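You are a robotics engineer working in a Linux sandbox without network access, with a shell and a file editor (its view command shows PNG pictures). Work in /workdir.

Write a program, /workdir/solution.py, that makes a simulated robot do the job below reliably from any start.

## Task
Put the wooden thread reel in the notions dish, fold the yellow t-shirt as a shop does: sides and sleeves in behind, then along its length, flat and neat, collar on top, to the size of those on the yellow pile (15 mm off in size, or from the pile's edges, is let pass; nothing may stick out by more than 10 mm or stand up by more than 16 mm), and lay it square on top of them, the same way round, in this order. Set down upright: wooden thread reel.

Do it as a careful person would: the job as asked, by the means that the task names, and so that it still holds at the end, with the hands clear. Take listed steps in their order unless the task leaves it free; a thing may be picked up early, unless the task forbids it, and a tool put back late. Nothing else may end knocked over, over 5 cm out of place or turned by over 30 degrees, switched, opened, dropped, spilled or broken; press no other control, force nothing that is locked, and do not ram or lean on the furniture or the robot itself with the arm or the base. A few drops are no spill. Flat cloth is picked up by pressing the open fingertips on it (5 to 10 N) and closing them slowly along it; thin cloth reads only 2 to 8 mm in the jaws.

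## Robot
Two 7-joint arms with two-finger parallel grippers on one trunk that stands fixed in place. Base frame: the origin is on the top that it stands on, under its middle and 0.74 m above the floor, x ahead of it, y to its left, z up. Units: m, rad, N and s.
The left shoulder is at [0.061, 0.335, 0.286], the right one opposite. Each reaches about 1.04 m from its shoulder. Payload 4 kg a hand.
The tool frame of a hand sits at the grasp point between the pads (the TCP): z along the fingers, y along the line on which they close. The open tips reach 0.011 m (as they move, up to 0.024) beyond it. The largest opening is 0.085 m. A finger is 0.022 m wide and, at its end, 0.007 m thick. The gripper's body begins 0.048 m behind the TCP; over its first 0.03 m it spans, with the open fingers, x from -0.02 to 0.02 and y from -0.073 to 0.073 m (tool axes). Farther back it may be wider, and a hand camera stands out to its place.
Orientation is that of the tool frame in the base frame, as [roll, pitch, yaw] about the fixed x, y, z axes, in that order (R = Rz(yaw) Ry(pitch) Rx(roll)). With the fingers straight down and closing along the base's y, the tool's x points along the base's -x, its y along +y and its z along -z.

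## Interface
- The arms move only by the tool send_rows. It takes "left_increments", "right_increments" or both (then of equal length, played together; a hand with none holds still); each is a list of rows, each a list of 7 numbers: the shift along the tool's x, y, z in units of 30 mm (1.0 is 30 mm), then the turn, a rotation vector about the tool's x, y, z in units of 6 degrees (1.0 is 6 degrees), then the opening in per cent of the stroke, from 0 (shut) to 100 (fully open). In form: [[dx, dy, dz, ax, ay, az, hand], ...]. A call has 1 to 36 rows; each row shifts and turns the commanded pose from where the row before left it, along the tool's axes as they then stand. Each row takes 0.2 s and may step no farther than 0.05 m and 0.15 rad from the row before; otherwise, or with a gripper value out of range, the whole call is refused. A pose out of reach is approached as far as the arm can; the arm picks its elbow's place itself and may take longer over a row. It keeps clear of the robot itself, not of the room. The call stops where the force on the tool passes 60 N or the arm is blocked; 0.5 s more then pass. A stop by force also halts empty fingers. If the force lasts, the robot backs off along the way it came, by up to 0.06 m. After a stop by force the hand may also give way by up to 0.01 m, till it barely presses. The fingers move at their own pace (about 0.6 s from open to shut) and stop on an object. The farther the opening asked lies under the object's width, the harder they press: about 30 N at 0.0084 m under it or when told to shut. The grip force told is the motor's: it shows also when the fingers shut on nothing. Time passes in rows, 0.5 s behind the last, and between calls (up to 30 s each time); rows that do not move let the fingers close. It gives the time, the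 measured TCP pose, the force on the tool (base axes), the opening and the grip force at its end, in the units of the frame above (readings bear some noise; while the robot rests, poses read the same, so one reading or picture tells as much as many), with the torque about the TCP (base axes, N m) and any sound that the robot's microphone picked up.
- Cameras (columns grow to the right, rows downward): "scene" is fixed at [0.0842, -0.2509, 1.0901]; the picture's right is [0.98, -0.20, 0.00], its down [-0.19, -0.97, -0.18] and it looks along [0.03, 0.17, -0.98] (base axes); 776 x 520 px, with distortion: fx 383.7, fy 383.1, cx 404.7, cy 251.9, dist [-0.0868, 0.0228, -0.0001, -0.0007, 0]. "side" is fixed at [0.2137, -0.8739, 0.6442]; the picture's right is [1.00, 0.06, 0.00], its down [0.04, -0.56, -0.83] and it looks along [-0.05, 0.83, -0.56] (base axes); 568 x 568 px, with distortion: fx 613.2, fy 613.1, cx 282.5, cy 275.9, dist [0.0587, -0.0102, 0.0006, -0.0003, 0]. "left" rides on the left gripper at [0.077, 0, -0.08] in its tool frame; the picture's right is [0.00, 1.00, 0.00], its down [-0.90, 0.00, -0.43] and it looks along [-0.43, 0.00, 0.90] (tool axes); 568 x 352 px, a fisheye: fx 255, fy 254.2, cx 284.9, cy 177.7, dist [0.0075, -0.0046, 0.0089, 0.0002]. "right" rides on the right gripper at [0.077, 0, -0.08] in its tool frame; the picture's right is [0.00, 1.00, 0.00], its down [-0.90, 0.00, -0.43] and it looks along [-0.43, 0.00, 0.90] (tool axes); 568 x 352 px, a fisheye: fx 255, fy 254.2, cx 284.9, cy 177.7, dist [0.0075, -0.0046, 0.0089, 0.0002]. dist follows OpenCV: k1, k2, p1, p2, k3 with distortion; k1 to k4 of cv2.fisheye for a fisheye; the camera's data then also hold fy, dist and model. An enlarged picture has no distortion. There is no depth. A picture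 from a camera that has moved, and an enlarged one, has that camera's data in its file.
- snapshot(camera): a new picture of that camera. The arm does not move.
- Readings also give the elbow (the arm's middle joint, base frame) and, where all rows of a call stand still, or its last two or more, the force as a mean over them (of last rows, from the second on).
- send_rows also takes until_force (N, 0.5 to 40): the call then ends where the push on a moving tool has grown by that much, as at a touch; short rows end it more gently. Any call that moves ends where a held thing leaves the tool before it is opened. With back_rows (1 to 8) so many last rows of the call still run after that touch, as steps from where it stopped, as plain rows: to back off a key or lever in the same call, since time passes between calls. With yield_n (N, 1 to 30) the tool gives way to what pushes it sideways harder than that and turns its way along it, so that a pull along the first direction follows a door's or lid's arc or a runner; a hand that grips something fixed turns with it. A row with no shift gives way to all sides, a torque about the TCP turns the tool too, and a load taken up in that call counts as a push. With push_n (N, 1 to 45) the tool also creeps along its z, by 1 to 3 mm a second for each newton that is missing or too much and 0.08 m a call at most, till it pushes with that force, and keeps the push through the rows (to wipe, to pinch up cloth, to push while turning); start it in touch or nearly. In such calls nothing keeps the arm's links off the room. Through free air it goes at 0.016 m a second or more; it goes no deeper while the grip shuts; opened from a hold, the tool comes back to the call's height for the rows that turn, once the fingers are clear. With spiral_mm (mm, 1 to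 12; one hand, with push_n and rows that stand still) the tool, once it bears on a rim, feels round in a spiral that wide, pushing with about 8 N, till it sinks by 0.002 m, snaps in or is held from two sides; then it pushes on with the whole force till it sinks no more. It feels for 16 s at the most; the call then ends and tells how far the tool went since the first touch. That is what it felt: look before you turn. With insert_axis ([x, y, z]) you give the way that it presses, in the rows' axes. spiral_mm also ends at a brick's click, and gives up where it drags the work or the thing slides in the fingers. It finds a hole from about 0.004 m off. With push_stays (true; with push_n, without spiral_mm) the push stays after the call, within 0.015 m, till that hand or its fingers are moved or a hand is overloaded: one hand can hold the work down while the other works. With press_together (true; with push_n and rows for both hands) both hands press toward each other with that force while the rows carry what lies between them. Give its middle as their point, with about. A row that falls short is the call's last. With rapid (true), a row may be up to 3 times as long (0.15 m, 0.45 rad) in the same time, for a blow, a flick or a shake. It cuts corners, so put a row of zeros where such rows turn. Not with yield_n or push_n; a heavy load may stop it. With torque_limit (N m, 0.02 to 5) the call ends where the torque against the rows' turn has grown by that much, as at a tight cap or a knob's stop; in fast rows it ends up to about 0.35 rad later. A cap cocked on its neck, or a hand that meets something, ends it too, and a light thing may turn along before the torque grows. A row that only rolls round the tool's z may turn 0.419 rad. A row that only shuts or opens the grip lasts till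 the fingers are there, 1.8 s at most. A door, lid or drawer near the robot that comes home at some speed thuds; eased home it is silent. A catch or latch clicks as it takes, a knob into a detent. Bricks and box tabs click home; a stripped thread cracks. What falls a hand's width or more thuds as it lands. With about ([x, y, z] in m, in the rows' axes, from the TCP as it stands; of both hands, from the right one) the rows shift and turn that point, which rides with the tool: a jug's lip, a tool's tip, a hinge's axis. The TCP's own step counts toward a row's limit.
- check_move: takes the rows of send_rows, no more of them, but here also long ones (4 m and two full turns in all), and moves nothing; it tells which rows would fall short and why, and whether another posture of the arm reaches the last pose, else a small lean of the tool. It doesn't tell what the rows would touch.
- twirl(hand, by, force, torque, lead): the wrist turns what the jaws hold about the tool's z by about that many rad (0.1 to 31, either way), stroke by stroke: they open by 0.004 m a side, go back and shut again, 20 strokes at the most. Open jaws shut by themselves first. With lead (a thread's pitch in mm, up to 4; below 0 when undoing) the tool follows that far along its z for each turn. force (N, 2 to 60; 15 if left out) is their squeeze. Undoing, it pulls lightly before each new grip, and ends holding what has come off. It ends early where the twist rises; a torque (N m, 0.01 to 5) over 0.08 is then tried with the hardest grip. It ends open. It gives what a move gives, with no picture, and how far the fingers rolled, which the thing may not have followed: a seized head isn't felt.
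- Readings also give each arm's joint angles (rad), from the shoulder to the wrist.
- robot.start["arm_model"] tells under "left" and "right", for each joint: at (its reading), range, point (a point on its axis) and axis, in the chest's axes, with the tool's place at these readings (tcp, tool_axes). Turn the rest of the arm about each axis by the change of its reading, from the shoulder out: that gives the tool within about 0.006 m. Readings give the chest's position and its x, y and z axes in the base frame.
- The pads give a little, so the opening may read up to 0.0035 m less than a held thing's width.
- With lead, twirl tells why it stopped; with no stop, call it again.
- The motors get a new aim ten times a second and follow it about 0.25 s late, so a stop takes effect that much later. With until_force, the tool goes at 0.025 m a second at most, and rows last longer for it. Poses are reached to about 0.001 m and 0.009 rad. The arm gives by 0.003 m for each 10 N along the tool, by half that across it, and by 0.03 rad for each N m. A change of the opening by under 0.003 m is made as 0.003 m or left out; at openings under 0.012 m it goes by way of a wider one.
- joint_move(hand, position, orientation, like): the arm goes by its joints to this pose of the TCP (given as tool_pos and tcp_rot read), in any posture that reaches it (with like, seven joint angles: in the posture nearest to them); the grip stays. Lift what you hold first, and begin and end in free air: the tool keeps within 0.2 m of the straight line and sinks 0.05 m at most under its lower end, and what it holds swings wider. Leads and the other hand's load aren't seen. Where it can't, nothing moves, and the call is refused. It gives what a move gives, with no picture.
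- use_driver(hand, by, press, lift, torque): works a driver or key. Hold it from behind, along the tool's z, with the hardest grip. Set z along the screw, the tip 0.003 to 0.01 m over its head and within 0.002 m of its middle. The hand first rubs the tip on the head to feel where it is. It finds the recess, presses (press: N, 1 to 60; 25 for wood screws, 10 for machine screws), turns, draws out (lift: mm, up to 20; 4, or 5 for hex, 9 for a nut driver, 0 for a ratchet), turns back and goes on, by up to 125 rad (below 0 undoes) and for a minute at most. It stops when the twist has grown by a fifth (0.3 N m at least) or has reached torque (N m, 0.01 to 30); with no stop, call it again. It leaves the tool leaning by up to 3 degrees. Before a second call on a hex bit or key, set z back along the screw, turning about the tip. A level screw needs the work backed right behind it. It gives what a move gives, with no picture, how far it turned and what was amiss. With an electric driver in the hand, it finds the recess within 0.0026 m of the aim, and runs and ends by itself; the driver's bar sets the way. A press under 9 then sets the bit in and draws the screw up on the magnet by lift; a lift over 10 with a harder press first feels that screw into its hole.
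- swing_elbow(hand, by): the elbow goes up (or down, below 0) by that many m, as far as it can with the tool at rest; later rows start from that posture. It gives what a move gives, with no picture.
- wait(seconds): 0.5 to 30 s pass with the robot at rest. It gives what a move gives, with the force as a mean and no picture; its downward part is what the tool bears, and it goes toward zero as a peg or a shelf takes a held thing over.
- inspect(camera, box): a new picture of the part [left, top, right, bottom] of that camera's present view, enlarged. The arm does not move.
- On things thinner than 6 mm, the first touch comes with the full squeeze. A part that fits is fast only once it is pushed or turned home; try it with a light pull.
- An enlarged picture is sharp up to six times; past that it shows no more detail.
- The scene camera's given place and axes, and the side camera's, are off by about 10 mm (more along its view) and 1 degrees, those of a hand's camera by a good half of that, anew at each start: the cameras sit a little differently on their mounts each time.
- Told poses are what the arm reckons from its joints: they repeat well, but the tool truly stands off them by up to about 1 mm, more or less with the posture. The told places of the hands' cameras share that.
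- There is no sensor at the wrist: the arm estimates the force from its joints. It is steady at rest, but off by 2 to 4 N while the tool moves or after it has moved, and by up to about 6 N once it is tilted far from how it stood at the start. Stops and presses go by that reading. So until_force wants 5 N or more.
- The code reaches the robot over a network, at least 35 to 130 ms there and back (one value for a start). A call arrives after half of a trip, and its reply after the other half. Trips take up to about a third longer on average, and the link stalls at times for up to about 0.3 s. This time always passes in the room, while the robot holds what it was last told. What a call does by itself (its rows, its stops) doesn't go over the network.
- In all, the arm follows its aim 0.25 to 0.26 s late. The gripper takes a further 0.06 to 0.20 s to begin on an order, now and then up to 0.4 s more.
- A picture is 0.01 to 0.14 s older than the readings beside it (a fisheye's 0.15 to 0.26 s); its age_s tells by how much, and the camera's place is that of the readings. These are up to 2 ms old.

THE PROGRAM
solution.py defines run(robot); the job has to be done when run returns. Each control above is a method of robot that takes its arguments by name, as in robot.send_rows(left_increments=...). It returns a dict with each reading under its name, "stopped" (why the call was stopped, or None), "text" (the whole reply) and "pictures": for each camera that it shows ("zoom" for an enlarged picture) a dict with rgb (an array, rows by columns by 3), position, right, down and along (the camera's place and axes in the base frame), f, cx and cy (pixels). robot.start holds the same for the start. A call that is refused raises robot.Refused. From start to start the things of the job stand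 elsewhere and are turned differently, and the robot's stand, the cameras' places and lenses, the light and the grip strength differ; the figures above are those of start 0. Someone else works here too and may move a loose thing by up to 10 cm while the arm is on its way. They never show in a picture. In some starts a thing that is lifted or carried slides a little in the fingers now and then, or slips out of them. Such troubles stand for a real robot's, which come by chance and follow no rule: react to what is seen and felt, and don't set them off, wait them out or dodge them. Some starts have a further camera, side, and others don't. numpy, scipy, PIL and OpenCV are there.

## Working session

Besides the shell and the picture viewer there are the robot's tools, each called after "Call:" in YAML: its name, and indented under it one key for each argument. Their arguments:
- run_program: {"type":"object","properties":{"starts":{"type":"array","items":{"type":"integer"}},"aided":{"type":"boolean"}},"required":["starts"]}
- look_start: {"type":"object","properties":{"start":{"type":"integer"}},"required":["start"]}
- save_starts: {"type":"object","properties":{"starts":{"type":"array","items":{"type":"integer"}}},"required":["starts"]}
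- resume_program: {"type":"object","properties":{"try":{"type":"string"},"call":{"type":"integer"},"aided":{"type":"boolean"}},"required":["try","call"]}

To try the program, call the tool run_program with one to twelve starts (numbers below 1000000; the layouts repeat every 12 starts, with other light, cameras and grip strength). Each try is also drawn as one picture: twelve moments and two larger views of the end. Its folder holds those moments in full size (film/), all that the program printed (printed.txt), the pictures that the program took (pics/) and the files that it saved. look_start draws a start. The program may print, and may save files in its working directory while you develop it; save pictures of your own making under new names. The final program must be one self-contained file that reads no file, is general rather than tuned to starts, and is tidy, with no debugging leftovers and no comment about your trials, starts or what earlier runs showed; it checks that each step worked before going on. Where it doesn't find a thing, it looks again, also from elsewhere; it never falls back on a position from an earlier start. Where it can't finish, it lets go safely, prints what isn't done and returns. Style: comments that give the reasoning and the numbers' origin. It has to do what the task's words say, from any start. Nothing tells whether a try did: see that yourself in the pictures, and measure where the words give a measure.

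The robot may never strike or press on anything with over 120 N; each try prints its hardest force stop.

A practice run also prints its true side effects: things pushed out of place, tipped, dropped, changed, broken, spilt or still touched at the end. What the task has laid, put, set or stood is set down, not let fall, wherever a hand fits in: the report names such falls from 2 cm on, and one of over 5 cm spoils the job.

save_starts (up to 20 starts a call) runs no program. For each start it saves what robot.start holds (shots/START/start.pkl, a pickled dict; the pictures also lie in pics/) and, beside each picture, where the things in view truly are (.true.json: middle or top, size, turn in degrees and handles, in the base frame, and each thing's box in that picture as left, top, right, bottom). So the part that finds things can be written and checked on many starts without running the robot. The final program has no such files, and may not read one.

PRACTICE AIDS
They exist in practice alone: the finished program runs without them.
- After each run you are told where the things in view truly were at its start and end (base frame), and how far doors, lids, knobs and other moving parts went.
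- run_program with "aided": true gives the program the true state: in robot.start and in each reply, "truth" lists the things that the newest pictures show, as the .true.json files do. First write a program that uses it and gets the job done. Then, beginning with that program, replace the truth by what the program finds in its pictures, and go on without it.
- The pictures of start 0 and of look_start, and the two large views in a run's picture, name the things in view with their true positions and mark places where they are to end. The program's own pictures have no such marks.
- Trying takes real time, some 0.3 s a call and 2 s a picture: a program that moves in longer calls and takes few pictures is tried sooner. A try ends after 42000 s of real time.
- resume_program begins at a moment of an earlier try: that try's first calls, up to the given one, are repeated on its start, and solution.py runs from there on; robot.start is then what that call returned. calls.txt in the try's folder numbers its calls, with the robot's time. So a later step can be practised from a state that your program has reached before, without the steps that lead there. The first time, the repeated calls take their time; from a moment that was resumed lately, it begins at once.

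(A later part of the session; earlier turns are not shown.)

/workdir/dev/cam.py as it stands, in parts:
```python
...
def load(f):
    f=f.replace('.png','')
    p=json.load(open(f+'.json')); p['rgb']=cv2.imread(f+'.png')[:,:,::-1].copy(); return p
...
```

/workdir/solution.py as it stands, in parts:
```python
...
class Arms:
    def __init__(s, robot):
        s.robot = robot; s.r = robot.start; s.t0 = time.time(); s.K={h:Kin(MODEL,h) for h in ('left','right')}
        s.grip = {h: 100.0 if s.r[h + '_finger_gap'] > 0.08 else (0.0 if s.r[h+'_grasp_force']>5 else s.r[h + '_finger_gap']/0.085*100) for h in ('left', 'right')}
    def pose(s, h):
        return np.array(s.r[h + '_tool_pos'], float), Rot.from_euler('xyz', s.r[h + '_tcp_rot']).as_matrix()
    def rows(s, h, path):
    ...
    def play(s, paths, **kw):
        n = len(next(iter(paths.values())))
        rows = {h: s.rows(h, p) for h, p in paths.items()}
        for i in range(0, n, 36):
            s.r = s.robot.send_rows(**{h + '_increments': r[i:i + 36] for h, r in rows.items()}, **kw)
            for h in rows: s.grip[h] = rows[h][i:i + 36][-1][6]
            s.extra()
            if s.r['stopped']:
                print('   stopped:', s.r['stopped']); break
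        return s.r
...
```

View /workdir/pics/a.png

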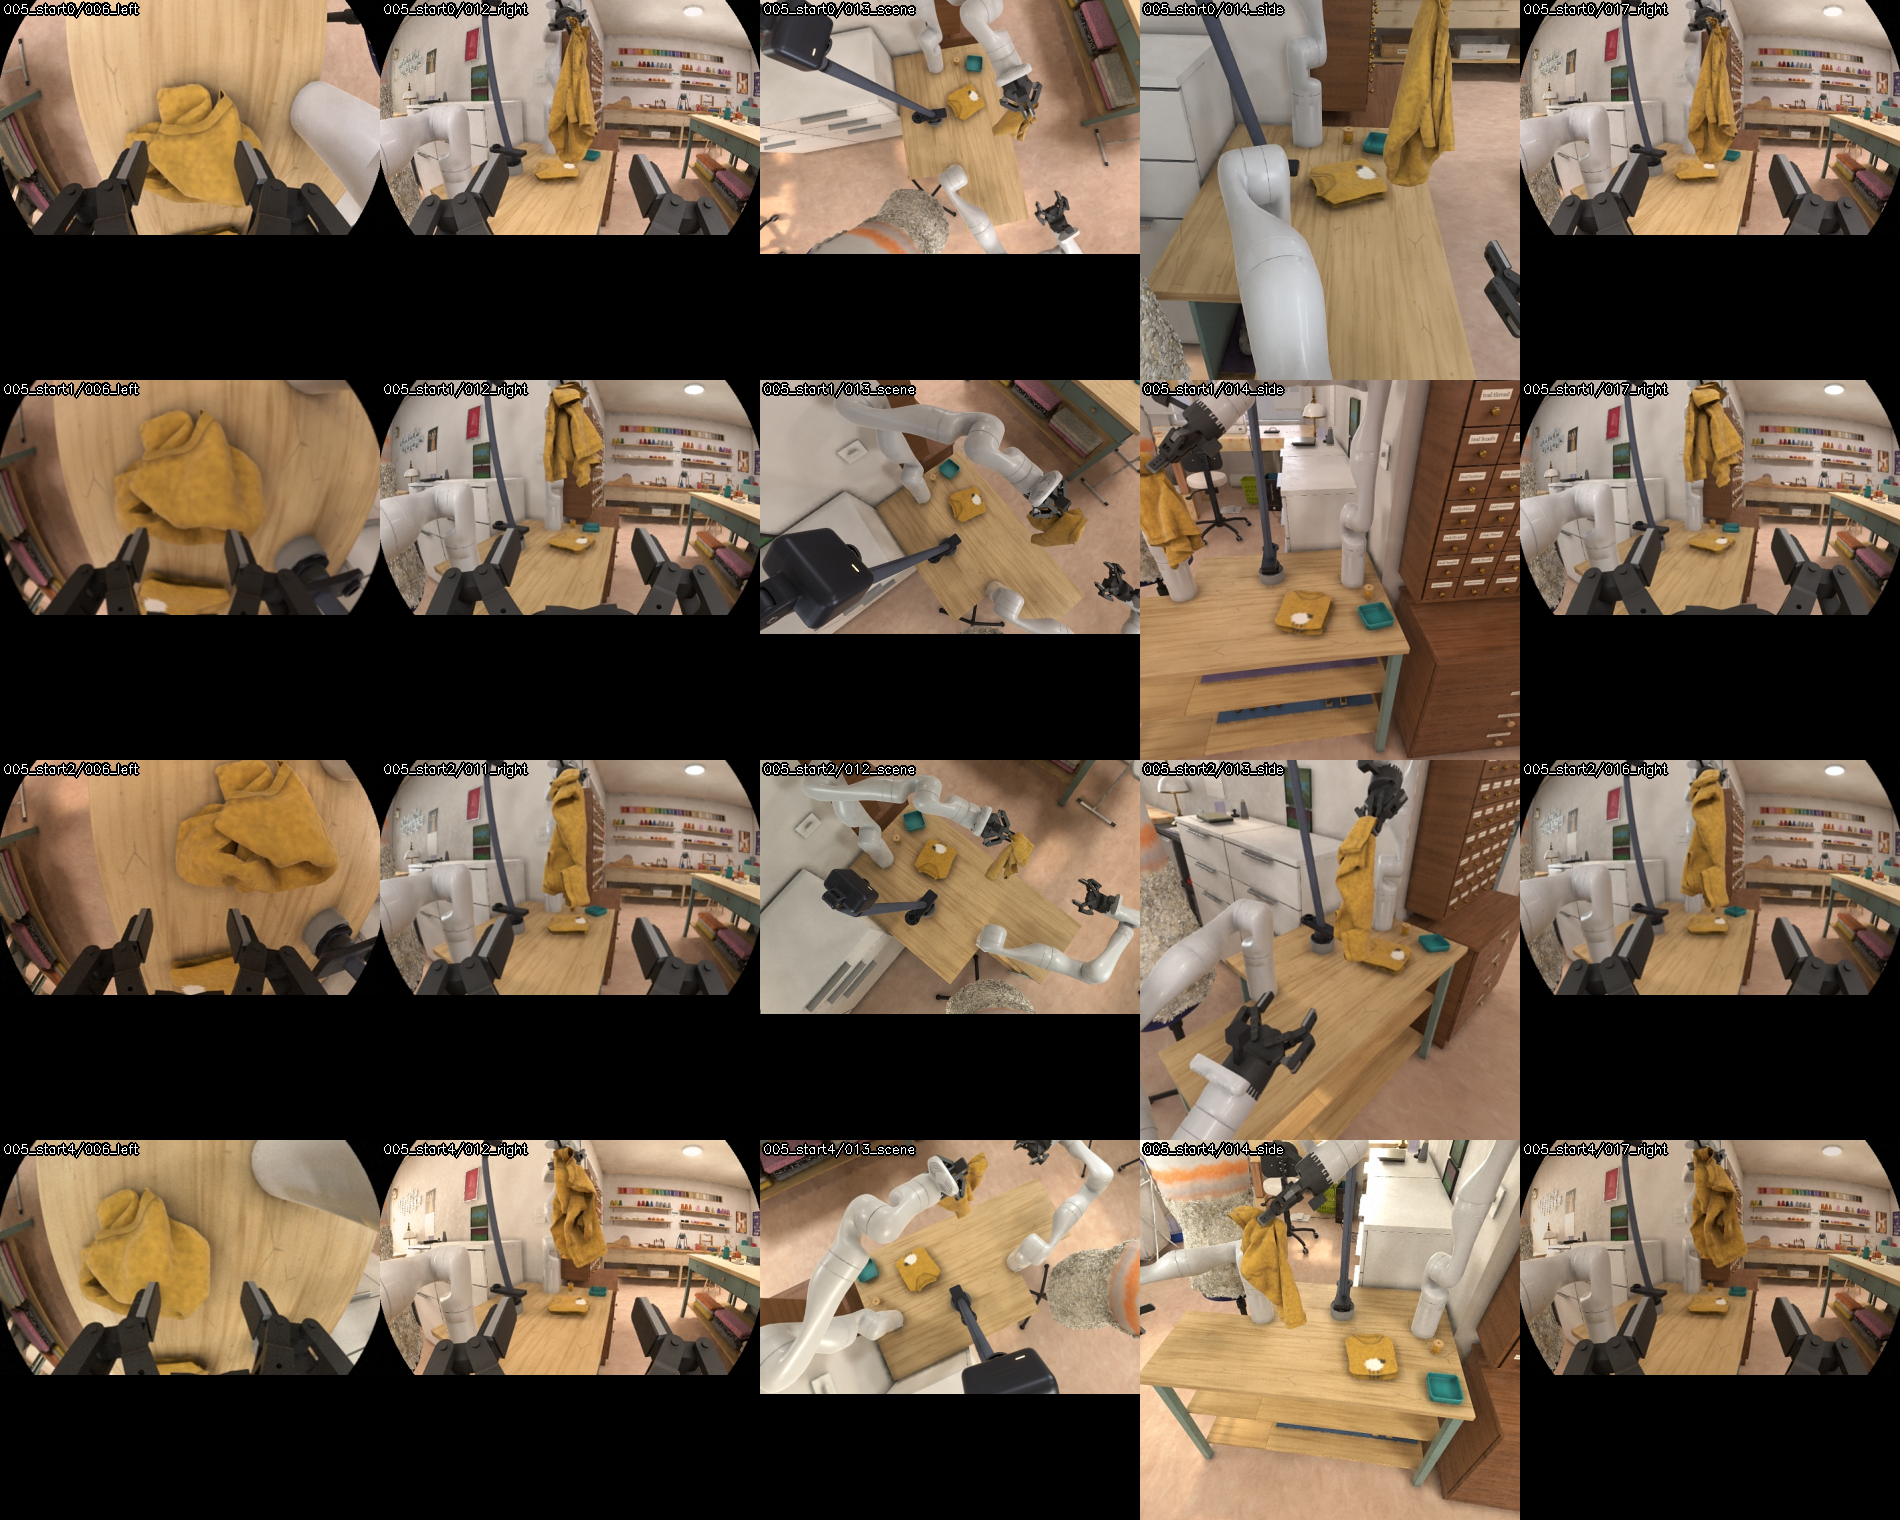

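```bash
cd /workdir; cat runs/005_start0/calls.txt | head -8
python3 - <<'E'
import sys,glob; sys.path.insert(0,'dev')
from cam import *
fs=[f'shots/{s}/pics/000_right' for s in (0,1,4,6,8,10,11)]+[f'runs/005_start{s}/pics/006_left' for s in (0,1,2,4)]+['runs/005_start4/pics/012_right']
out=[]
for f in fs:
    im=load(f)['rgb'].astype(np.float32); im=cv2.GaussianBlur(im,(0,0),0.8)
    v=np.log((im[...,1]+6)/(im[...,2]+6))
    c=cv2.applyColorMap(np.clip(v/1.6*255,0,255).astype(np.uint8),cv2.COLORMAP_TURBO)
    out.append(cv2.resize(np.hstack([im[...,::-1].astype(np.uint8),c]),None,fx=0.5,fy=0.5,interpolation=cv2.INTER_AREA))
    print(f,np.histogram(v,np.arange(0.1,1.8,0.1))[0]//100)
cv2.imwrite('pics/a.png',np.vstack([np.hstack(out[i:i+3]) for i in range(0,12,3)]))
E
```

```text
1 7.2 s joint_move
2 13.9 s joint_move
3 15.7 s send_rows
4 15.8 s snapshot
5 17.2 s send_rows
6 22.8 s send_rows
7 29.4 s send_rows
8 29.5 s snapshot
shots/0/pics/000_right [1059  380  251   24   11   28   57    6    1    0    0    0    0    0
    0    0]
shots/1/pics/000_right [785 321 416  53  19  21  43  78   1   0   0   0   0   0   0   0]
shots/4/pics/000_right [363 748 484 144  20  19  40  70   7   0   0   0   0   0   0   0]
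shots/6/pics/000_right [909 421 163  20  18  48  53   2   0   0   0   0   0   0   0   0]
shots/8/pics/000_right [506 528  69  10  17  50  39   0   0   0   0   0   0   0   0   0]
shots/10/pics/000_right [354 630 427 255  52  19  25  47  88   1   0   0   0   0   0   0]
shots/11/pics/000_right [884 345 390  41  11  24  70  35   0   0   0   0   0   0   0   0]
runs/005_start0/pics/006_left [321 564 417  21  19  48 162   3   0   0   0   0   0   0   0   0]
runs/005_start1/pics/006_left [220 291 780  67  35  81 188  84   4   1   0   0   0   0   0   0]
runs/005_start2/pics/006_left [193 380 547 314  37  56 121 185  16   2   1   0   0   0   0   0]
runs/005_start4/pics/006_left [357 286 739 121  30  50 101 105   2   0   0   0   0   0   0   0]
runs/005_start4/pics/012_right [939 314 181 135  26  21  33  47   7   2   0   0   0   0   0   0]
```

View /workdir/pics/a.png

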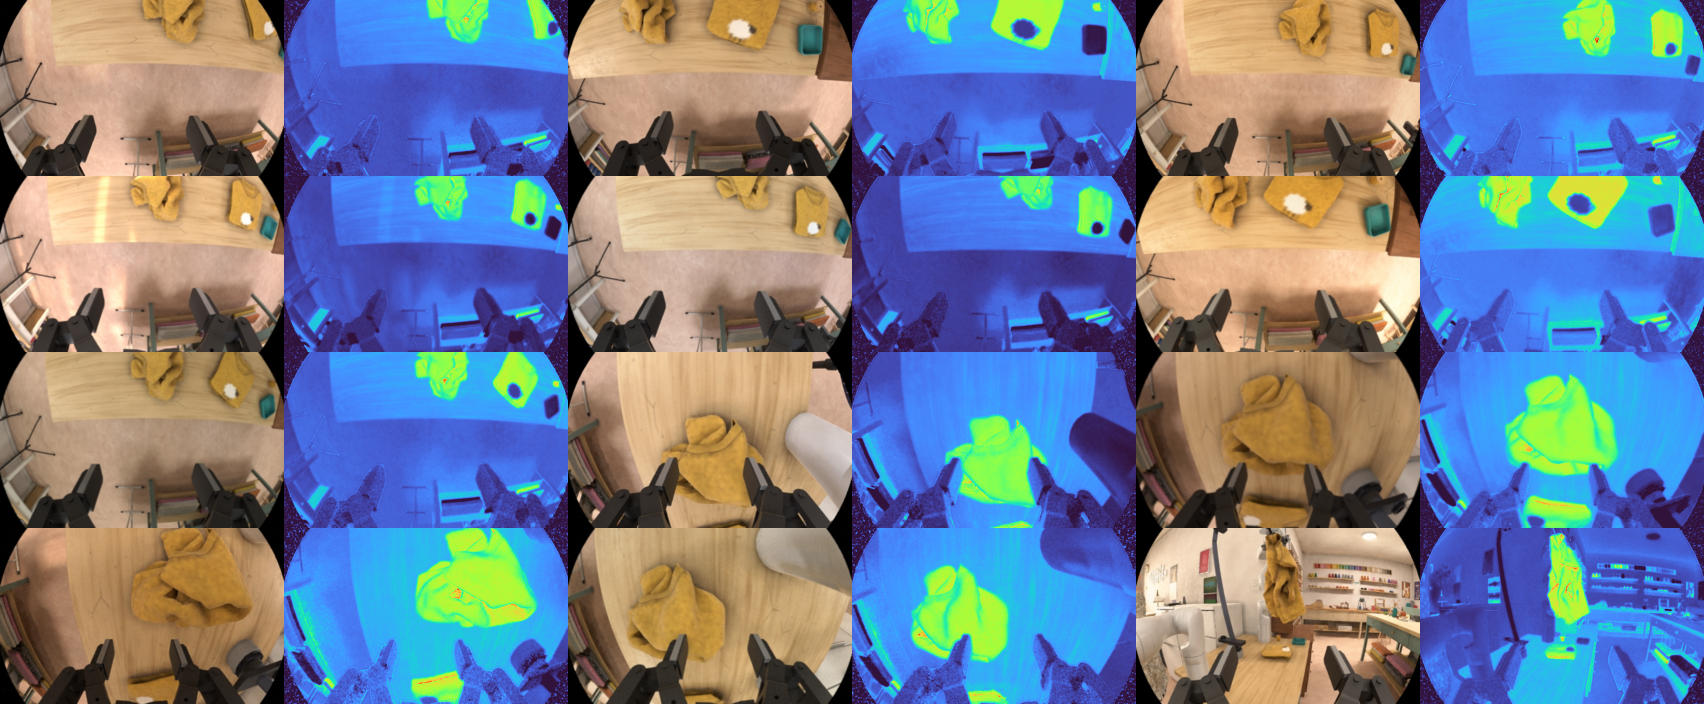

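```bash
mkdir -p /workdir/src; cd /workdir; cat > src/a_head.py <<'E'
import numpy as np
import cv2
from scipy.optimize import least_squares
from scipy.spatial.transform import Rotation

UP = np.array([0.0, 0.0, 1.0])


class GiveUp(Exception):
    """The job cannot be finished; the text says what is missing."""


def unit(v):
    v = np.asarray(v, float)
    return v / max(np.linalg.norm(v), 1e-12)


def ray(angle):
    return np.array([np.cos(angle), np.sin(angle)])


def bearing(v):
    return float(np.arctan2(v[1], v[0]))


def wrap(angle, period=2 * np.pi):
    return (angle + period / 2) % period - period / 2


def at(xy, z):
    return np.array([xy[0], xy[1], z], float)
E
cat > src/b_motion.py <<'E'


# --------------------------------------------------------------------------------------------
# Moving the arms
# --------------------------------------------------------------------------------------------

ROW_TIME, ROW_SHIFT, ROW_TURN, CALL_ROWS = 0.2, 0.048, 0.14, 36   # just inside send_rows' limits
STROKE = 0.085


def tip_reach(gap):
    """How far the fingertips stand beyond the TCP: they swing on 57 mm links, which gives the
    stated 11 mm when open and 24 mm when shut."""
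    swing = gap / 2 / 0.0572 - 0.09
    return 0.011 + 0.0572 * (np.sqrt(1 - swing ** 2) - 0.758)


class Aim:
    """Where a hand is to go; what is left out stays as it is.

    heading: the side of the tool on which its camera sits (the jaws close across that way).
    lean: how the fingertips lean out of the vertical, a level vector as long as the angle."""

    def __init__(self, pos=None, heading=None, gap=None, lean=None):
        self.pos, self.heading, self.gap, self.lean = pos, heading, gap, lean

    def after(self, old):
        return Aim(*[o if n is None else np.array(n, float) for n, o in (
            (self.pos, old.pos), (self.heading, old.heading), (self.gap, old.gap), (self.lean, old.lean))])

    def toward(self, new, f):
        return Aim(*[o + (n - o) * f for n, o in (
            (new.pos, self.pos), (new.heading, self.heading), (new.gap, self.gap), (new.lean, self.lean))])


class Hand:
    """One arm, kept with its elbow up in the upright plane through shoulder and wrist."""

    def __init__(self, name, start):
        self.name, self.side = name, 1 if name == "left" else -1
        self.shoulder = np.array([0.06, 0.335 * self.side, 0.286])
        self.upper, self.fore, self.wrist = 0.421, 0.314, 0.309
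        self.aim = None                 # the last Aim in full
        self.pos = self.rot = None      # the pose that the next row starts from

    def fold(self, pos, along):
        """Joints 2, 4 and 6 and the wrist's bearing, for tool axes `along` (n x 3)."""
        w = pos - self.wrist * along - self.shoulder
        out, span = np.hypot(w[:, 0], w[:, 1]), np.linalg.norm(w, axis=1)
        a, b = self.upper, self.fore
        d = np.clip(span, a - b + 1e-3, a + b - 1e-3)
        q4 = np.pi - np.arccos((a * a + b * b - d * d) / (2 * a * b))
        q2 = np.arctan2(out, w[:, 2]) - np.arccos((a * a + d * d - b * b) / (2 * a * d))
        az = np.arctan2(w[:, 1], w[:, 0])
        s = np.sin(q2 + q4)
        forearm = np.stack([s * np.cos(az), s * np.sin(az), np.cos(q2 + q4)], 1)
        q6 = np.arccos(np.clip((forearm * along).sum(1), -1, 1))
        return q2, q4, q6, az, span

    def rotation(self, aim):
        """The tool's axes for an aim, leaning toward or from the shoulder no more than the joints
        ask: the elbow (2.53 rad at most) needs the wrist 0.26 m off, the arm ends at 0.735 m, and
        the wrist bends by 2.04 rad at most."""
        extra = np.radians(np.arange(-50.0, 80.0, 0.25))
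        lean = aim.lean + extra[:, None] * unit((aim.pos - self.shoulder)[:2])
        angle = np.linalg.norm(lean, axis=1)
        along = np.column_stack([lean * np.sinc(angle / np.pi)[:, None], -np.cos(angle)])
        _, _, q6, _, span = self.fold(aim.pos, along)
        short = np.maximum(np.maximum(0.26 - span, span - 0.715), (q6 - 1.92) * 0.3)
        lx, ly = lean[np.argmin(np.maximum(short, 0) * 1e3 + np.abs(extra))]
        c, s = ray(aim.heading)
        return Rotation.from_rotvec([ly, -lx, 0]).as_matrix() @ np.array([[c, s, 0], [s, -c, 0], [0, 0, -1]])

    def posture(self, aim):
        rot = self.rotation(aim)
        q2, q4, q6, az, _ = (float(v[0]) for v in self.fold(aim.pos, rot[None, :, 2]))
        return [-self.side * az, q2, 0.0, q4, 0.0, q6, -self.side * float(wrap(aim.heading - az))]

    def heading_for(self, pos, closing):
        """Of the two headings that close the jaws along this bearing, the one farther from the
        last joint's stop (which lies where the camera faces the arm's own base)."""
        az = bearing(pos[:2] - self.shoulder[:2])
        return az + wrap(closing + np.pi / 2 - az, np.pi)


class Arms:
    def __init__(self, robot):
        self.robot, self.reply = robot, robot.start
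        self.left, self.right = Hand("left", robot.start), Hand("right", robot.start)
        for hand in (self.left, self.right):
            hand.pos, hand.rot = self.measured(hand)
            hand.aim = Aim(hand.pos, bearing(hand.rot[:, 0]), self.gap(hand), np.zeros(2))

    def measured(self, hand):
        return (np.array(self.reply[hand.name + "_tool_pos"], float),
                Rotation.from_euler("xyz", self.reply[hand.name + "_tcp_rot"]).as_matrix())

    def gap(self, hand):
        return float(np.clip(self.reply[hand.name + "_finger_gap"], 0, STROKE))

    def force(self, hand):
        return np.array(self.reply[hand.name + "_force"], float)

    def jump(self, hand, aim):
        """Go to an aim by the joints, into the standard posture."""
        aim = aim.after(hand.aim)
        self.reply = self.robot.joint_move(
            hand=hand.name, position=[float(v) for v in aim.pos], like=hand.posture(aim),
            orientation=[float(v) for v in Rotation.from_matrix(hand.rotation(aim)).as_euler("xyz")])
        hand.pos, hand.rot = self.measured(hand)
        hand.aim = aim
        LOG.reply(self, 'jump', [hand])  #DEV

    def go(self, *legs, **options):
        """Play legs one after another. A leg is a dict of hands and their aims, with "speed"
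        (m/s) or "time" (s) if it is to be slower than the rows allow. True if all hands arrived."""
        hands = [h for h in (self.left, self.right) if any(h in leg for leg in legs)]
        aims = {h: h.aim for h in hands}
        poses = {h: (h.pos, h.rot) for h in hands}
        rows = {h: [] for h in hands}
        for leg in legs:
            ends = {h: leg.get(h, Aim()).after(aims[h]) for h in hands}
            longest = max(np.linalg.norm(ends[h].pos - aims[h].pos) for h in hands)
            step = min(ROW_SHIFT, leg.get("speed", 1.0) * ROW_TIME)
            count = max(1, int(np.ceil(longest / step - 1e-6)), round(leg.get("time", 0) / ROW_TIME))
            for i in range(1, count + 1):
                mids = {h: aims[h].toward(ends[h], i / count) for h in hands}
                turns = {h: Rotation.from_matrix(poses[h][1].T @ h.rotation(mids[h])).as_rotvec() for h in hands}
                shifts = {h: mids[h].pos - poses[h][0] for h in hands}
                parts = int(np.ceil(max(max(np.linalg.norm(turns[h]) / ROW_TURN,
                                            np.linalg.norm(shifts[h]) / (ROW_SHIFT + 0.001), 1) for h in hands)))
                for h in hands:
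                    pos, rot = poses[h]
                    for _ in range(parts):
                        rows[h].append([float(v) for v in (*(rot.T @ shifts[h] / parts / 0.03),
                                                           *(turns[h] / parts / np.radians(6)),
                                                           np.clip(mids[h].gap / STROKE * 100, 0, 100))])
                        rot = rot @ Rotation.from_rotvec(turns[h] / parts).as_matrix()
                    poses[h] = mids[h].pos, rot
            aims = ends
        total = len(rows[hands[0]])
        for first in range(0, total, CALL_ROWS):
            self.reply = self.robot.send_rows(
                **{h.name + "_increments": rows[h][first:first + CALL_ROWS] for h in hands}, **options)
            if self.reply["stopped"]:
                break
        arrived = not self.reply["stopped"]
        for h in hands:
            h.aim, (h.pos, h.rot) = aims[h], poses[h]
            pos, rot = self.measured(h)
            # Pressed on something, the tool stands off its order by 0.3 mm for each newton.
            push = self.force(h) @ rot[:, 2]
            order = pos - rot[:, 2] * push * 0.0003 if push < -4 else pos
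            off = np.linalg.norm(order - h.pos)
            arrived &= off < 0.012
            if off > 0.002 or Rotation.from_matrix(rot.T @ h.rot).magnitude() > 0.02 or options:
                h.pos, h.rot = order, rot
                h.aim = Aim(order).after(h.aim)
        LOG.reply(self, f'go {total} rows {options} arrived={arrived}', hands)  #DEV
        return arrived
E
cat > src/z_log.py <<'E'

import time as _t
class _Log:
    def __init__(s): s.t0=_t.time(); s.n=0; s.f=None
    def w(s,*a):
        with open('log.txt','a') as f: print(*a,file=f)
    def reply(s,A,what,hands):
        r=A.reply; s.w(f"[{r['clock']:.1f} r{_t.time()-s.t0:.0f}] {what} {r['stopped'] or ''}")
        for l in r['text'].split('\n'):
            if l.strip() and not l.startswith(('clock','left_','right_','chest','left joints allow','right joints allow')): s.w('    >>',l[:300])
        for h in hands:
            n=h.name; s.w(f"    {n[0].upper()} {np.round(r[n+'_tool_pos'],3).tolist()} F{r[n+'_force']} gap {r[n+'_finger_gap']*1000:.1f} gf {r[n+'_grasp_force']} q{np.round(r[n+'_joint angles'],2).tolist()}")
    def truth(s,r,name='yellow t-shirt'):
        for t in (r.get('truth') or []):
            if t.get('name')==name: return t
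    def img(s,name,im):
        s.n+=1; cv2.imwrite(f'd{s.n:02d}_{name}.jpg',np.ascontiguousarray(im[:,:,::-1]) if im.ndim==3 else im,[1,92])
LOG=_Log()
E
cat > src/c_vision.py <<'E'


# --------------------------------------------------------------------------------------------
# Seeing
# --------------------------------------------------------------------------------------------

class Picture:
    """A camera's picture with its geometry."""

    def __init__(self, data):
        self.rgb = np.ascontiguousarray(data["rgb"])
        self.place = np.array(data["position"], float)
        self.axes = np.array([data["right"], data["down"], data["along"]], float)
        self.focal = np.array([data["f"], data.get("fy", data["f"])], float)
        self.centre = np.array([data["cx"], data["cy"]], float)
        self.dist, self.fisheye = data.get("dist"), data.get("model") == "fisheye"

    def project(self, points):
        c = (np.asarray(points, float) - self.place) @ self.axes.T
        xy = c[..., :2] / np.maximum(c[..., 2:], 1e-4)
        if self.dist is not None:
            k, r2 = self.dist, (xy ** 2).sum(-1, keepdims=True)
            if self.fisheye:
                r = np.sqrt(r2) + 1e-12
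                t = np.arctan(r)
                t2 = t * t
                xy = xy * t * (1 + t2 * (k[0] + t2 * (k[1] + t2 * (k[2] + t2 * k[3])))) / r
            else:
                r2 = np.minimum(r2, 3.0)
                tangential = np.array([k[3], k[2]])
                xy = xy * (1 + r2 * (k[0] + r2 * (k[1] + r2 * k[4])) + 2 * (xy @ tangential)[..., None]) + r2 * tangential
        return xy * self.focal + self.centre

    def rays(self, pixels):
        xy = (np.asarray(pixels, float).reshape(-1, 1, 2) - self.centre) / self.focal
        if self.dist is not None:
            undo = cv2.fisheye.undistortPoints if self.fisheye else cv2.undistortPoints
            xy = undo(xy, np.eye(3), np.array(self.dist, float))
        d = np.column_stack([xy.reshape(-1, 2), np.ones(len(xy))]) @ self.axes
        return d / np.linalg.norm(d, axis=1, keepdims=True)

    def on_level(self, pixels, z):
        d = self.rays(pixels)
        return (self.place + d * ((z - self.place[2]) / d[:, 2:]))[:, :2]


class Plan:
    """A picture laid out on a level plane: rows run along x, columns along y."""

    def __init__(self, picture, low, high, z, res):
        self.low, self.res, self.z, self.picture = np.array(low, float), res, z, picture
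        self.x, self.y = np.meshgrid(np.arange(low[0], high[0], res), np.arange(low[1], high[1], res), indexing="ij")
        self.map = picture.project(np.stack([self.x, self.y, np.full_like(self.x, z)], -1)).astype(np.float32)
        self.rgb = self.warp(picture.rgb)

    def warp(self, image):
        return cv2.remap(image, self.map[..., 0], self.map[..., 1], cv2.INTER_LINEAR)

    def points(self, mask):
        return np.column_stack([self.x[mask], self.y[mask]])

    def pixel(self, xy):
        """Column and row of base points."""
        return ((np.asarray(xy)[..., :2] - self.low) / self.res)[..., ::-1]


def yellowness(rgb):
    """log(green / blue): it hardly changes with shade. Wood gives 0.3 to 0.45, the cloth twice that."""
    smooth = cv2.GaussianBlur(rgb.astype(np.float32), (0, 0), 0.7)
    return np.log((smooth[..., 1] + 6) / (smooth[..., 2] + 6))


def cloth_level(plan):
    """The yellowness half way between the table's and the cloth's in this picture."""
    values = yellowness(plan.rgb)[(plan.x > 0.06) & (plan.x < 0.40) & (plan.rgb[..., 0] > 70)]
    values = values[values > 0.15]
    level = 0.58
    for _ in range(4):
        wood, cloth = values[values < level], values[values >= level]
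        if min(len(wood), len(cloth)) < 200:
            break
        level = (np.median(wood) + np.median(cloth)) / 2
    return level


def filled(mask):
    outlines, _ = cv2.findContours(mask.astype(np.uint8), cv2.RETR_EXTERNAL, cv2.CHAIN_APPROX_NONE)
    return cv2.drawContours(np.zeros(mask.shape, np.uint8), outlines, -1, 1, -1) > 0


def largest(mask):
    count, labels, stats, _ = cv2.connectedComponentsWithStats(mask.astype(np.uint8))
    return labels == 1 + np.argmax(stats[1:, 4]) if count > 1 else np.zeros(mask.shape, bool)


def disc(radius):
    return cv2.getStructuringElement(cv2.MORPH_ELLIPSE, (2 * radius + 1, 2 * radius + 1))
E
cat > dev/build.sh <<'E'
#!/bin/bash
# build.sh experiment.py : library parts + log + experiment -> solution.py
cd /workdir; cat src/[a-y]_*.py src/z_log.py "$@" > solution.py; python3 -m py_compile solution.py && echo built
E
chmod +x dev/build.sh
cat > dev/x_common.py <<'E'

def show(plan, mask=None, marks=(), name='plan', polys=()):
    im=plan.rgb.copy()
    if mask is not None:
        c,_=cv2.findContours(mask.astype(np.uint8),cv2.RETR_LIST,cv2.CHAIN_APPROX_NONE); cv2.drawContours(im,c,-1,(0,90,255),1)
    for p in polys: cv2.polylines(im,[np.round(plan.pixel(p)).astype(np.int32)],True,(255,0,255),1)
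    for p,col in marks: cv2.circle(im,tuple(int(round(v)) for v in plan.pixel(p)),4,col,1)
    LOG.img(name,im[::-1,::-1])
COLS=[(255,0,0),(255,0,255),(0,160,0),(0,255,255)]
class X:
    def __init__(s,robot):
        s.robot=robot; s.A=Arms(robot); s.L,s.R=s.A.left,s.A.right
        p=LOG.truth(robot.start,'folded yellow t-shirt'); s.pile=None
        if p: s.pile=(np.array(p['centre'][:2]),np.radians(p['yaw']))
    def snap(s,cam):
        r=s.robot.snapshot(camera=cam); s.t=LOG.truth(r) or getattr(s,'t',None)
        p=LOG.truth(r,'folded yellow t-shirt')
        if p: s.pile=(np.array(p['centre'][:2]),np.radians(p['yaw']))
        if s.t: LOG.w('    T',s.t['own_corners'],'neck',s.t['neck'],'open',s.t['lies_open'],'top',s.t['top_z'])
        return Picture(r['pictures'][cam])
    def look(s,hand,z=0.005,res=0.002):
        pic=s.snap(hand.name); plan=Plan(pic,(-0.04,-0.70),(0.52,0.04),z,res)
        lev=cloth_level(plan); m=(yellowness(pic.rgb)>lev).astype(np.uint8)
        c,a=s.pile; u,v=ray(a),ray(a+np.pi/2)
        box=[at(c+u*i*0.103+v*j*0.113,h) for i in np.linspace(-1,1,5) for j in np.linspace(-1,1,5) for h in (0,0.043)]
        cv2.fillConvexPoly(m,cv2.convexHull(np.round(pic.project(box)).astype(np.int32)),0)
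        m=plan.warp(m*255)>127
        m=filled(largest(cv2.morphologyEx(m.astype(np.uint8),cv2.MORPH_OPEN,disc(1))))
        return plan,m
    def marks(s):
        return [(p,c) for p,c in zip(s.t['own_corners'],COLS)]+[(s.t['neck'],(0,0,0))] if s.t else []
    def near(s,hand):
        p=s.A.measured(hand)[0]; d=np.linalg.norm(np.array(s.t['own_corners']+[s.t['neck']])-p,axis=1)
        return ['h0','h1','s2','s3','nk'][d.argmin()]+f':{d.min()*1000:.0f}'
    def pinch(s,grips,gap=0.045,push=7):
        A=s.A; z=tip_reach(gap)
        A.go({h:Aim(at(p,0.11),h.heading_for(p,c) if c is not None else hd,gap,(0,0)) for h,(p,c,hd) in grips.items()},
             {**{h:Aim(at(p,z+0.02)) for h,(p,c,hd) in grips.items()}},
             {**{h:Aim(at(p,z+0.002)) for h,(p,c,hd) in grips.items()},'speed':0.05})
        A.go({**{h:Aim(h.aim.pos+[0.0002,0,0]) for h in grips},'time':0.4},{**{h:Aim(h.aim.pos+[-0.0004,0,0],gap=0) for h in grips},'time':1.0},{**{h:Aim(h.aim.pos+[0.0002,0,0]) for h in grips},'time':0.4},push_n=push)
def tip_of(plan,m,d,depth=0.03):
    P=plan.points(m); a=P@d; e=P[a.argmax()]
    N=P[np.linalg.norm(P-e,axis=1)<0.05]; out=unit(e-N.mean(0))
    return e-out*0.016,bearing(out)
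E
cat > dev/e4.py <<'E'

def run(robot):
    x=X(robot); A,L,R=x.A,x.L,x.R
    VIEW=Aim((0.33,-0.33,0.33),0.0,STROKE,(0,0))
    A.jump(L,Aim((0.42,0.15,0.28),0.0))
    A.jump(R,VIEW)
    out=[]
    plan,m=x.look(R,0.015); P=plan.points(m); c=P.mean(0); Q=P[P[:,0]>0.2]
    d=unit(Q[np.linalg.norm(Q-c,axis=1).argmax()]-c)
    for k in range(3):
        g,b=tip_of(plan,m,d); show(plan,m,x.marks()+[(g,(255,255,255))],f'pick{k}')
        x.pinch({R:(g,b+np.pi/2,None)})
        top=0.44 if k==0 else 0.55
        A.go({R:Aim(at(g,0.08))},{R:Aim((0.32,-0.12,top),0.0)})
        x.snap('left'); out.append(x.near(R)+f' g{A.gap(R)*1000:.1f}')
        A.go({R:Aim((0.31,-0.60,0.06))})
        if k<2:
            A.go({R:Aim((0.31,-0.60,0.05),gap=0.04),'time':0.4},{R:Aim((0.31,-0.60,0.07),gap=0.06),'time':0.4},{R:VIEW})
            plan,m=x.look(R); d=np.array([0,1.0])
    A.go({L:Aim((0.33,-0.12,0.28),0.0)})
    plan,m=x.look(L); g,b=tip_of(plan,m,d); show(plan,m,x.marks()+[(g,(255,255,255))],'pickL')
    x.pinch({L:(g,b+np.pi/2,None)})
    span=np.linalg.norm(g-R.aim.pos[:2]); c=-0.33
    A.go({L:Aim((0.40,c+span/2,0.25),-np.pi/2),R:Aim((0.40,c-span/2,0.25),-np.pi/2)},{L:Aim((0.47,c+span/2,0.28)),R:Aim((0.47,c-span/2,0.28))})
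    A.go({L:Aim((0.47,c+span/2+0.05,0.28)),R:Aim((0.47,c-span/2-0.05,0.28))},until_force=5)
    x.snap('scene'); x.snap('side'); sp=np.linalg.norm(L.aim.pos-R.aim.pos); out.append('L '+x.near(L)+f' g{A.gap(L)*1000:.1f} span {span:.3f} {sp:.3f}')
    sp-=0.02; c=-0.345
    A.go({L:Aim((0.47,c+sp/2,0.12)),R:Aim((0.47,c-sp/2,0.12))},{L:Aim((0.11,c+sp/2,0.05)),R:Aim((0.15,c-sp/2,0.05)),'speed':0.2})
    A.go({L:Aim(L.aim.pos-[0,0,0.01],gap=0.04),R:Aim(R.aim.pos-[0,0,0.01],gap=0.04),'time':0.6},{L:Aim(L.aim.pos+[0,0,0.06]),R:Aim(R.aim.pos+[0,0,0.06])},{L:Aim((0.42,0.1,0.28),0.0),R:VIEW})
    plan,m=x.look(R); show(plan,m,x.marks(),'laid'); x.snap('scene')
    print(out,x.t['lies_open'])
E
dev/build.sh dev/x_common.py dev/e4.py
cat > dev/dry.py <<'E'
"""Dry run of solution.py against a fake robot: ideal motion, fixed pictures. Catches coding errors and row limits."""
import sys,pickle,numpy as np,os,importlib.util,json,tempfile
sys.path.insert(0,'/workdir/dev')
from cam import load
from scipy.spatial.transform import Rotation as Rot
class Fake:
    class Refused(Exception): pass
    def __init__(s,start=0,pic='/workdir/runs/004_start0/pics/006_left'):
        s.start=pickle.load(open(f'/workdir/shots/{start}/start.pkl','rb')); s.r=dict(s.start); s.pic=load(pic)
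        s.start['truth']=s.r['truth']=json.load(open(f'/workdir/shots/{start}/pics/000_scene.true.json'))['things']
    def send_rows(s,left_increments=None,right_increments=None,**k):
        s.r=dict(s.r)
        for h,rows in (('left',left_increments),('right',right_increments)):
            if not rows: continue
            json.dumps(rows); assert len(rows)<=36
            p=np.array(s.r[h+'_tool_pos']); R=Rot.from_euler('xyz',s.r[h+'_tcp_rot'])
            for r in rows:
                r=np.array(r); assert np.linalg.norm(r[:3])*0.03<=(0.15 if k.get('rapid') else 0.05) and np.linalg.norm(r[3:6])*np.radians(6)<=0.15 and 0<=r[6]<=100,r
                p=p+R.apply(r[:3]*0.03); R=R*Rot.from_rotvec(r[3:6]*np.radians(6))
            s.r[h+'_tool_pos']=p.tolist(); s.r[h+'_tcp_rot']=R.as_euler('xyz').tolist(); s.r[h+'_finger_gap']=max(r[6]*0.00085,0.004); n=len(rows)
        s.r['clock']+=n*0.2+0.6; return s.r
    def joint_move(s,hand,position,orientation,like):
        json.dumps([position,orientation,like]); s.r=dict(s.r); s.r[hand+'_tool_pos']=position; s.r[hand+'_tcp_rot']=orientation; s.r[hand+'_joint angles']=like; return s.r
    def snapshot(s,camera): return {**s.r,'pictures':{camera:s.pic}}
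    def inspect(s,camera,box): return {**s.r,'pictures':{'zoom':s.pic}}
    def wait(s,seconds): return s.r
if __name__=='__main__':
    spec=importlib.util.spec_from_file_location('sol','/workdir/solution.py'); m=importlib.util.module_from_spec(spec); spec.loader.exec_module(m)
    os.chdir(tempfile.mkdtemp()); m.run(Fake(*([0,sys.argv[1]] if len(sys.argv)>1 else []))); os.system("grep '^\\[' log.txt | cut -c1-80")
E
python3 dev/dry.py
```

```text
built
[0.0 r0] jump 
[0.0 r0] jump 
[2.4 r0] go 9 rows {} arrived=True 
[4.8 r0] go 9 rows {'push_n': 7} arrived=True 
[7.4 r0] go 10 rows {} arrived=True 
[10.6 r0] go 13 rows {} arrived=True 
[13.6 r0] go 12 rows {} arrived=True 
[17.4 r0] go 16 rows {} arrived=True 
[19.8 r0] go 9 rows {'push_n': 7} arrived=True 
[25.2 r0] go 24 rows {} arrived=True 
[28.8 r0] go 15 rows {} arrived=True 
[31.8 r0] go 12 rows {} arrived=True 
[35.6 r0] go 16 rows {} arrived=True 
[38.0 r0] go 9 rows {'push_n': 7} arrived=True 
[43.4 r0] go 24 rows {} arrived=True 
[47.0 r0] go 15 rows {} arrived=True 
[48.8 r0] go 6 rows {} arrived=True 
[53.2 r0] go 19 rows {} arrived=True 
[55.6 r0] go 9 rows {'push_n': 7} arrived=True 
[59.4 r0] go 16 rows {} arrived=True 
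[60.4 r0] go 2 rows {'until_force': 5} arrived=True 
[63.8 r0] go 14 rows {} arrived=True 
[69.0 r0] go 23 rows {} arrived=True 
['h0:455 g4.0', 'h0:562 g4.0', 'h0:562 g4.0', 'L h0:366 g4.0 span 0.413 0.513'] 0.22
```

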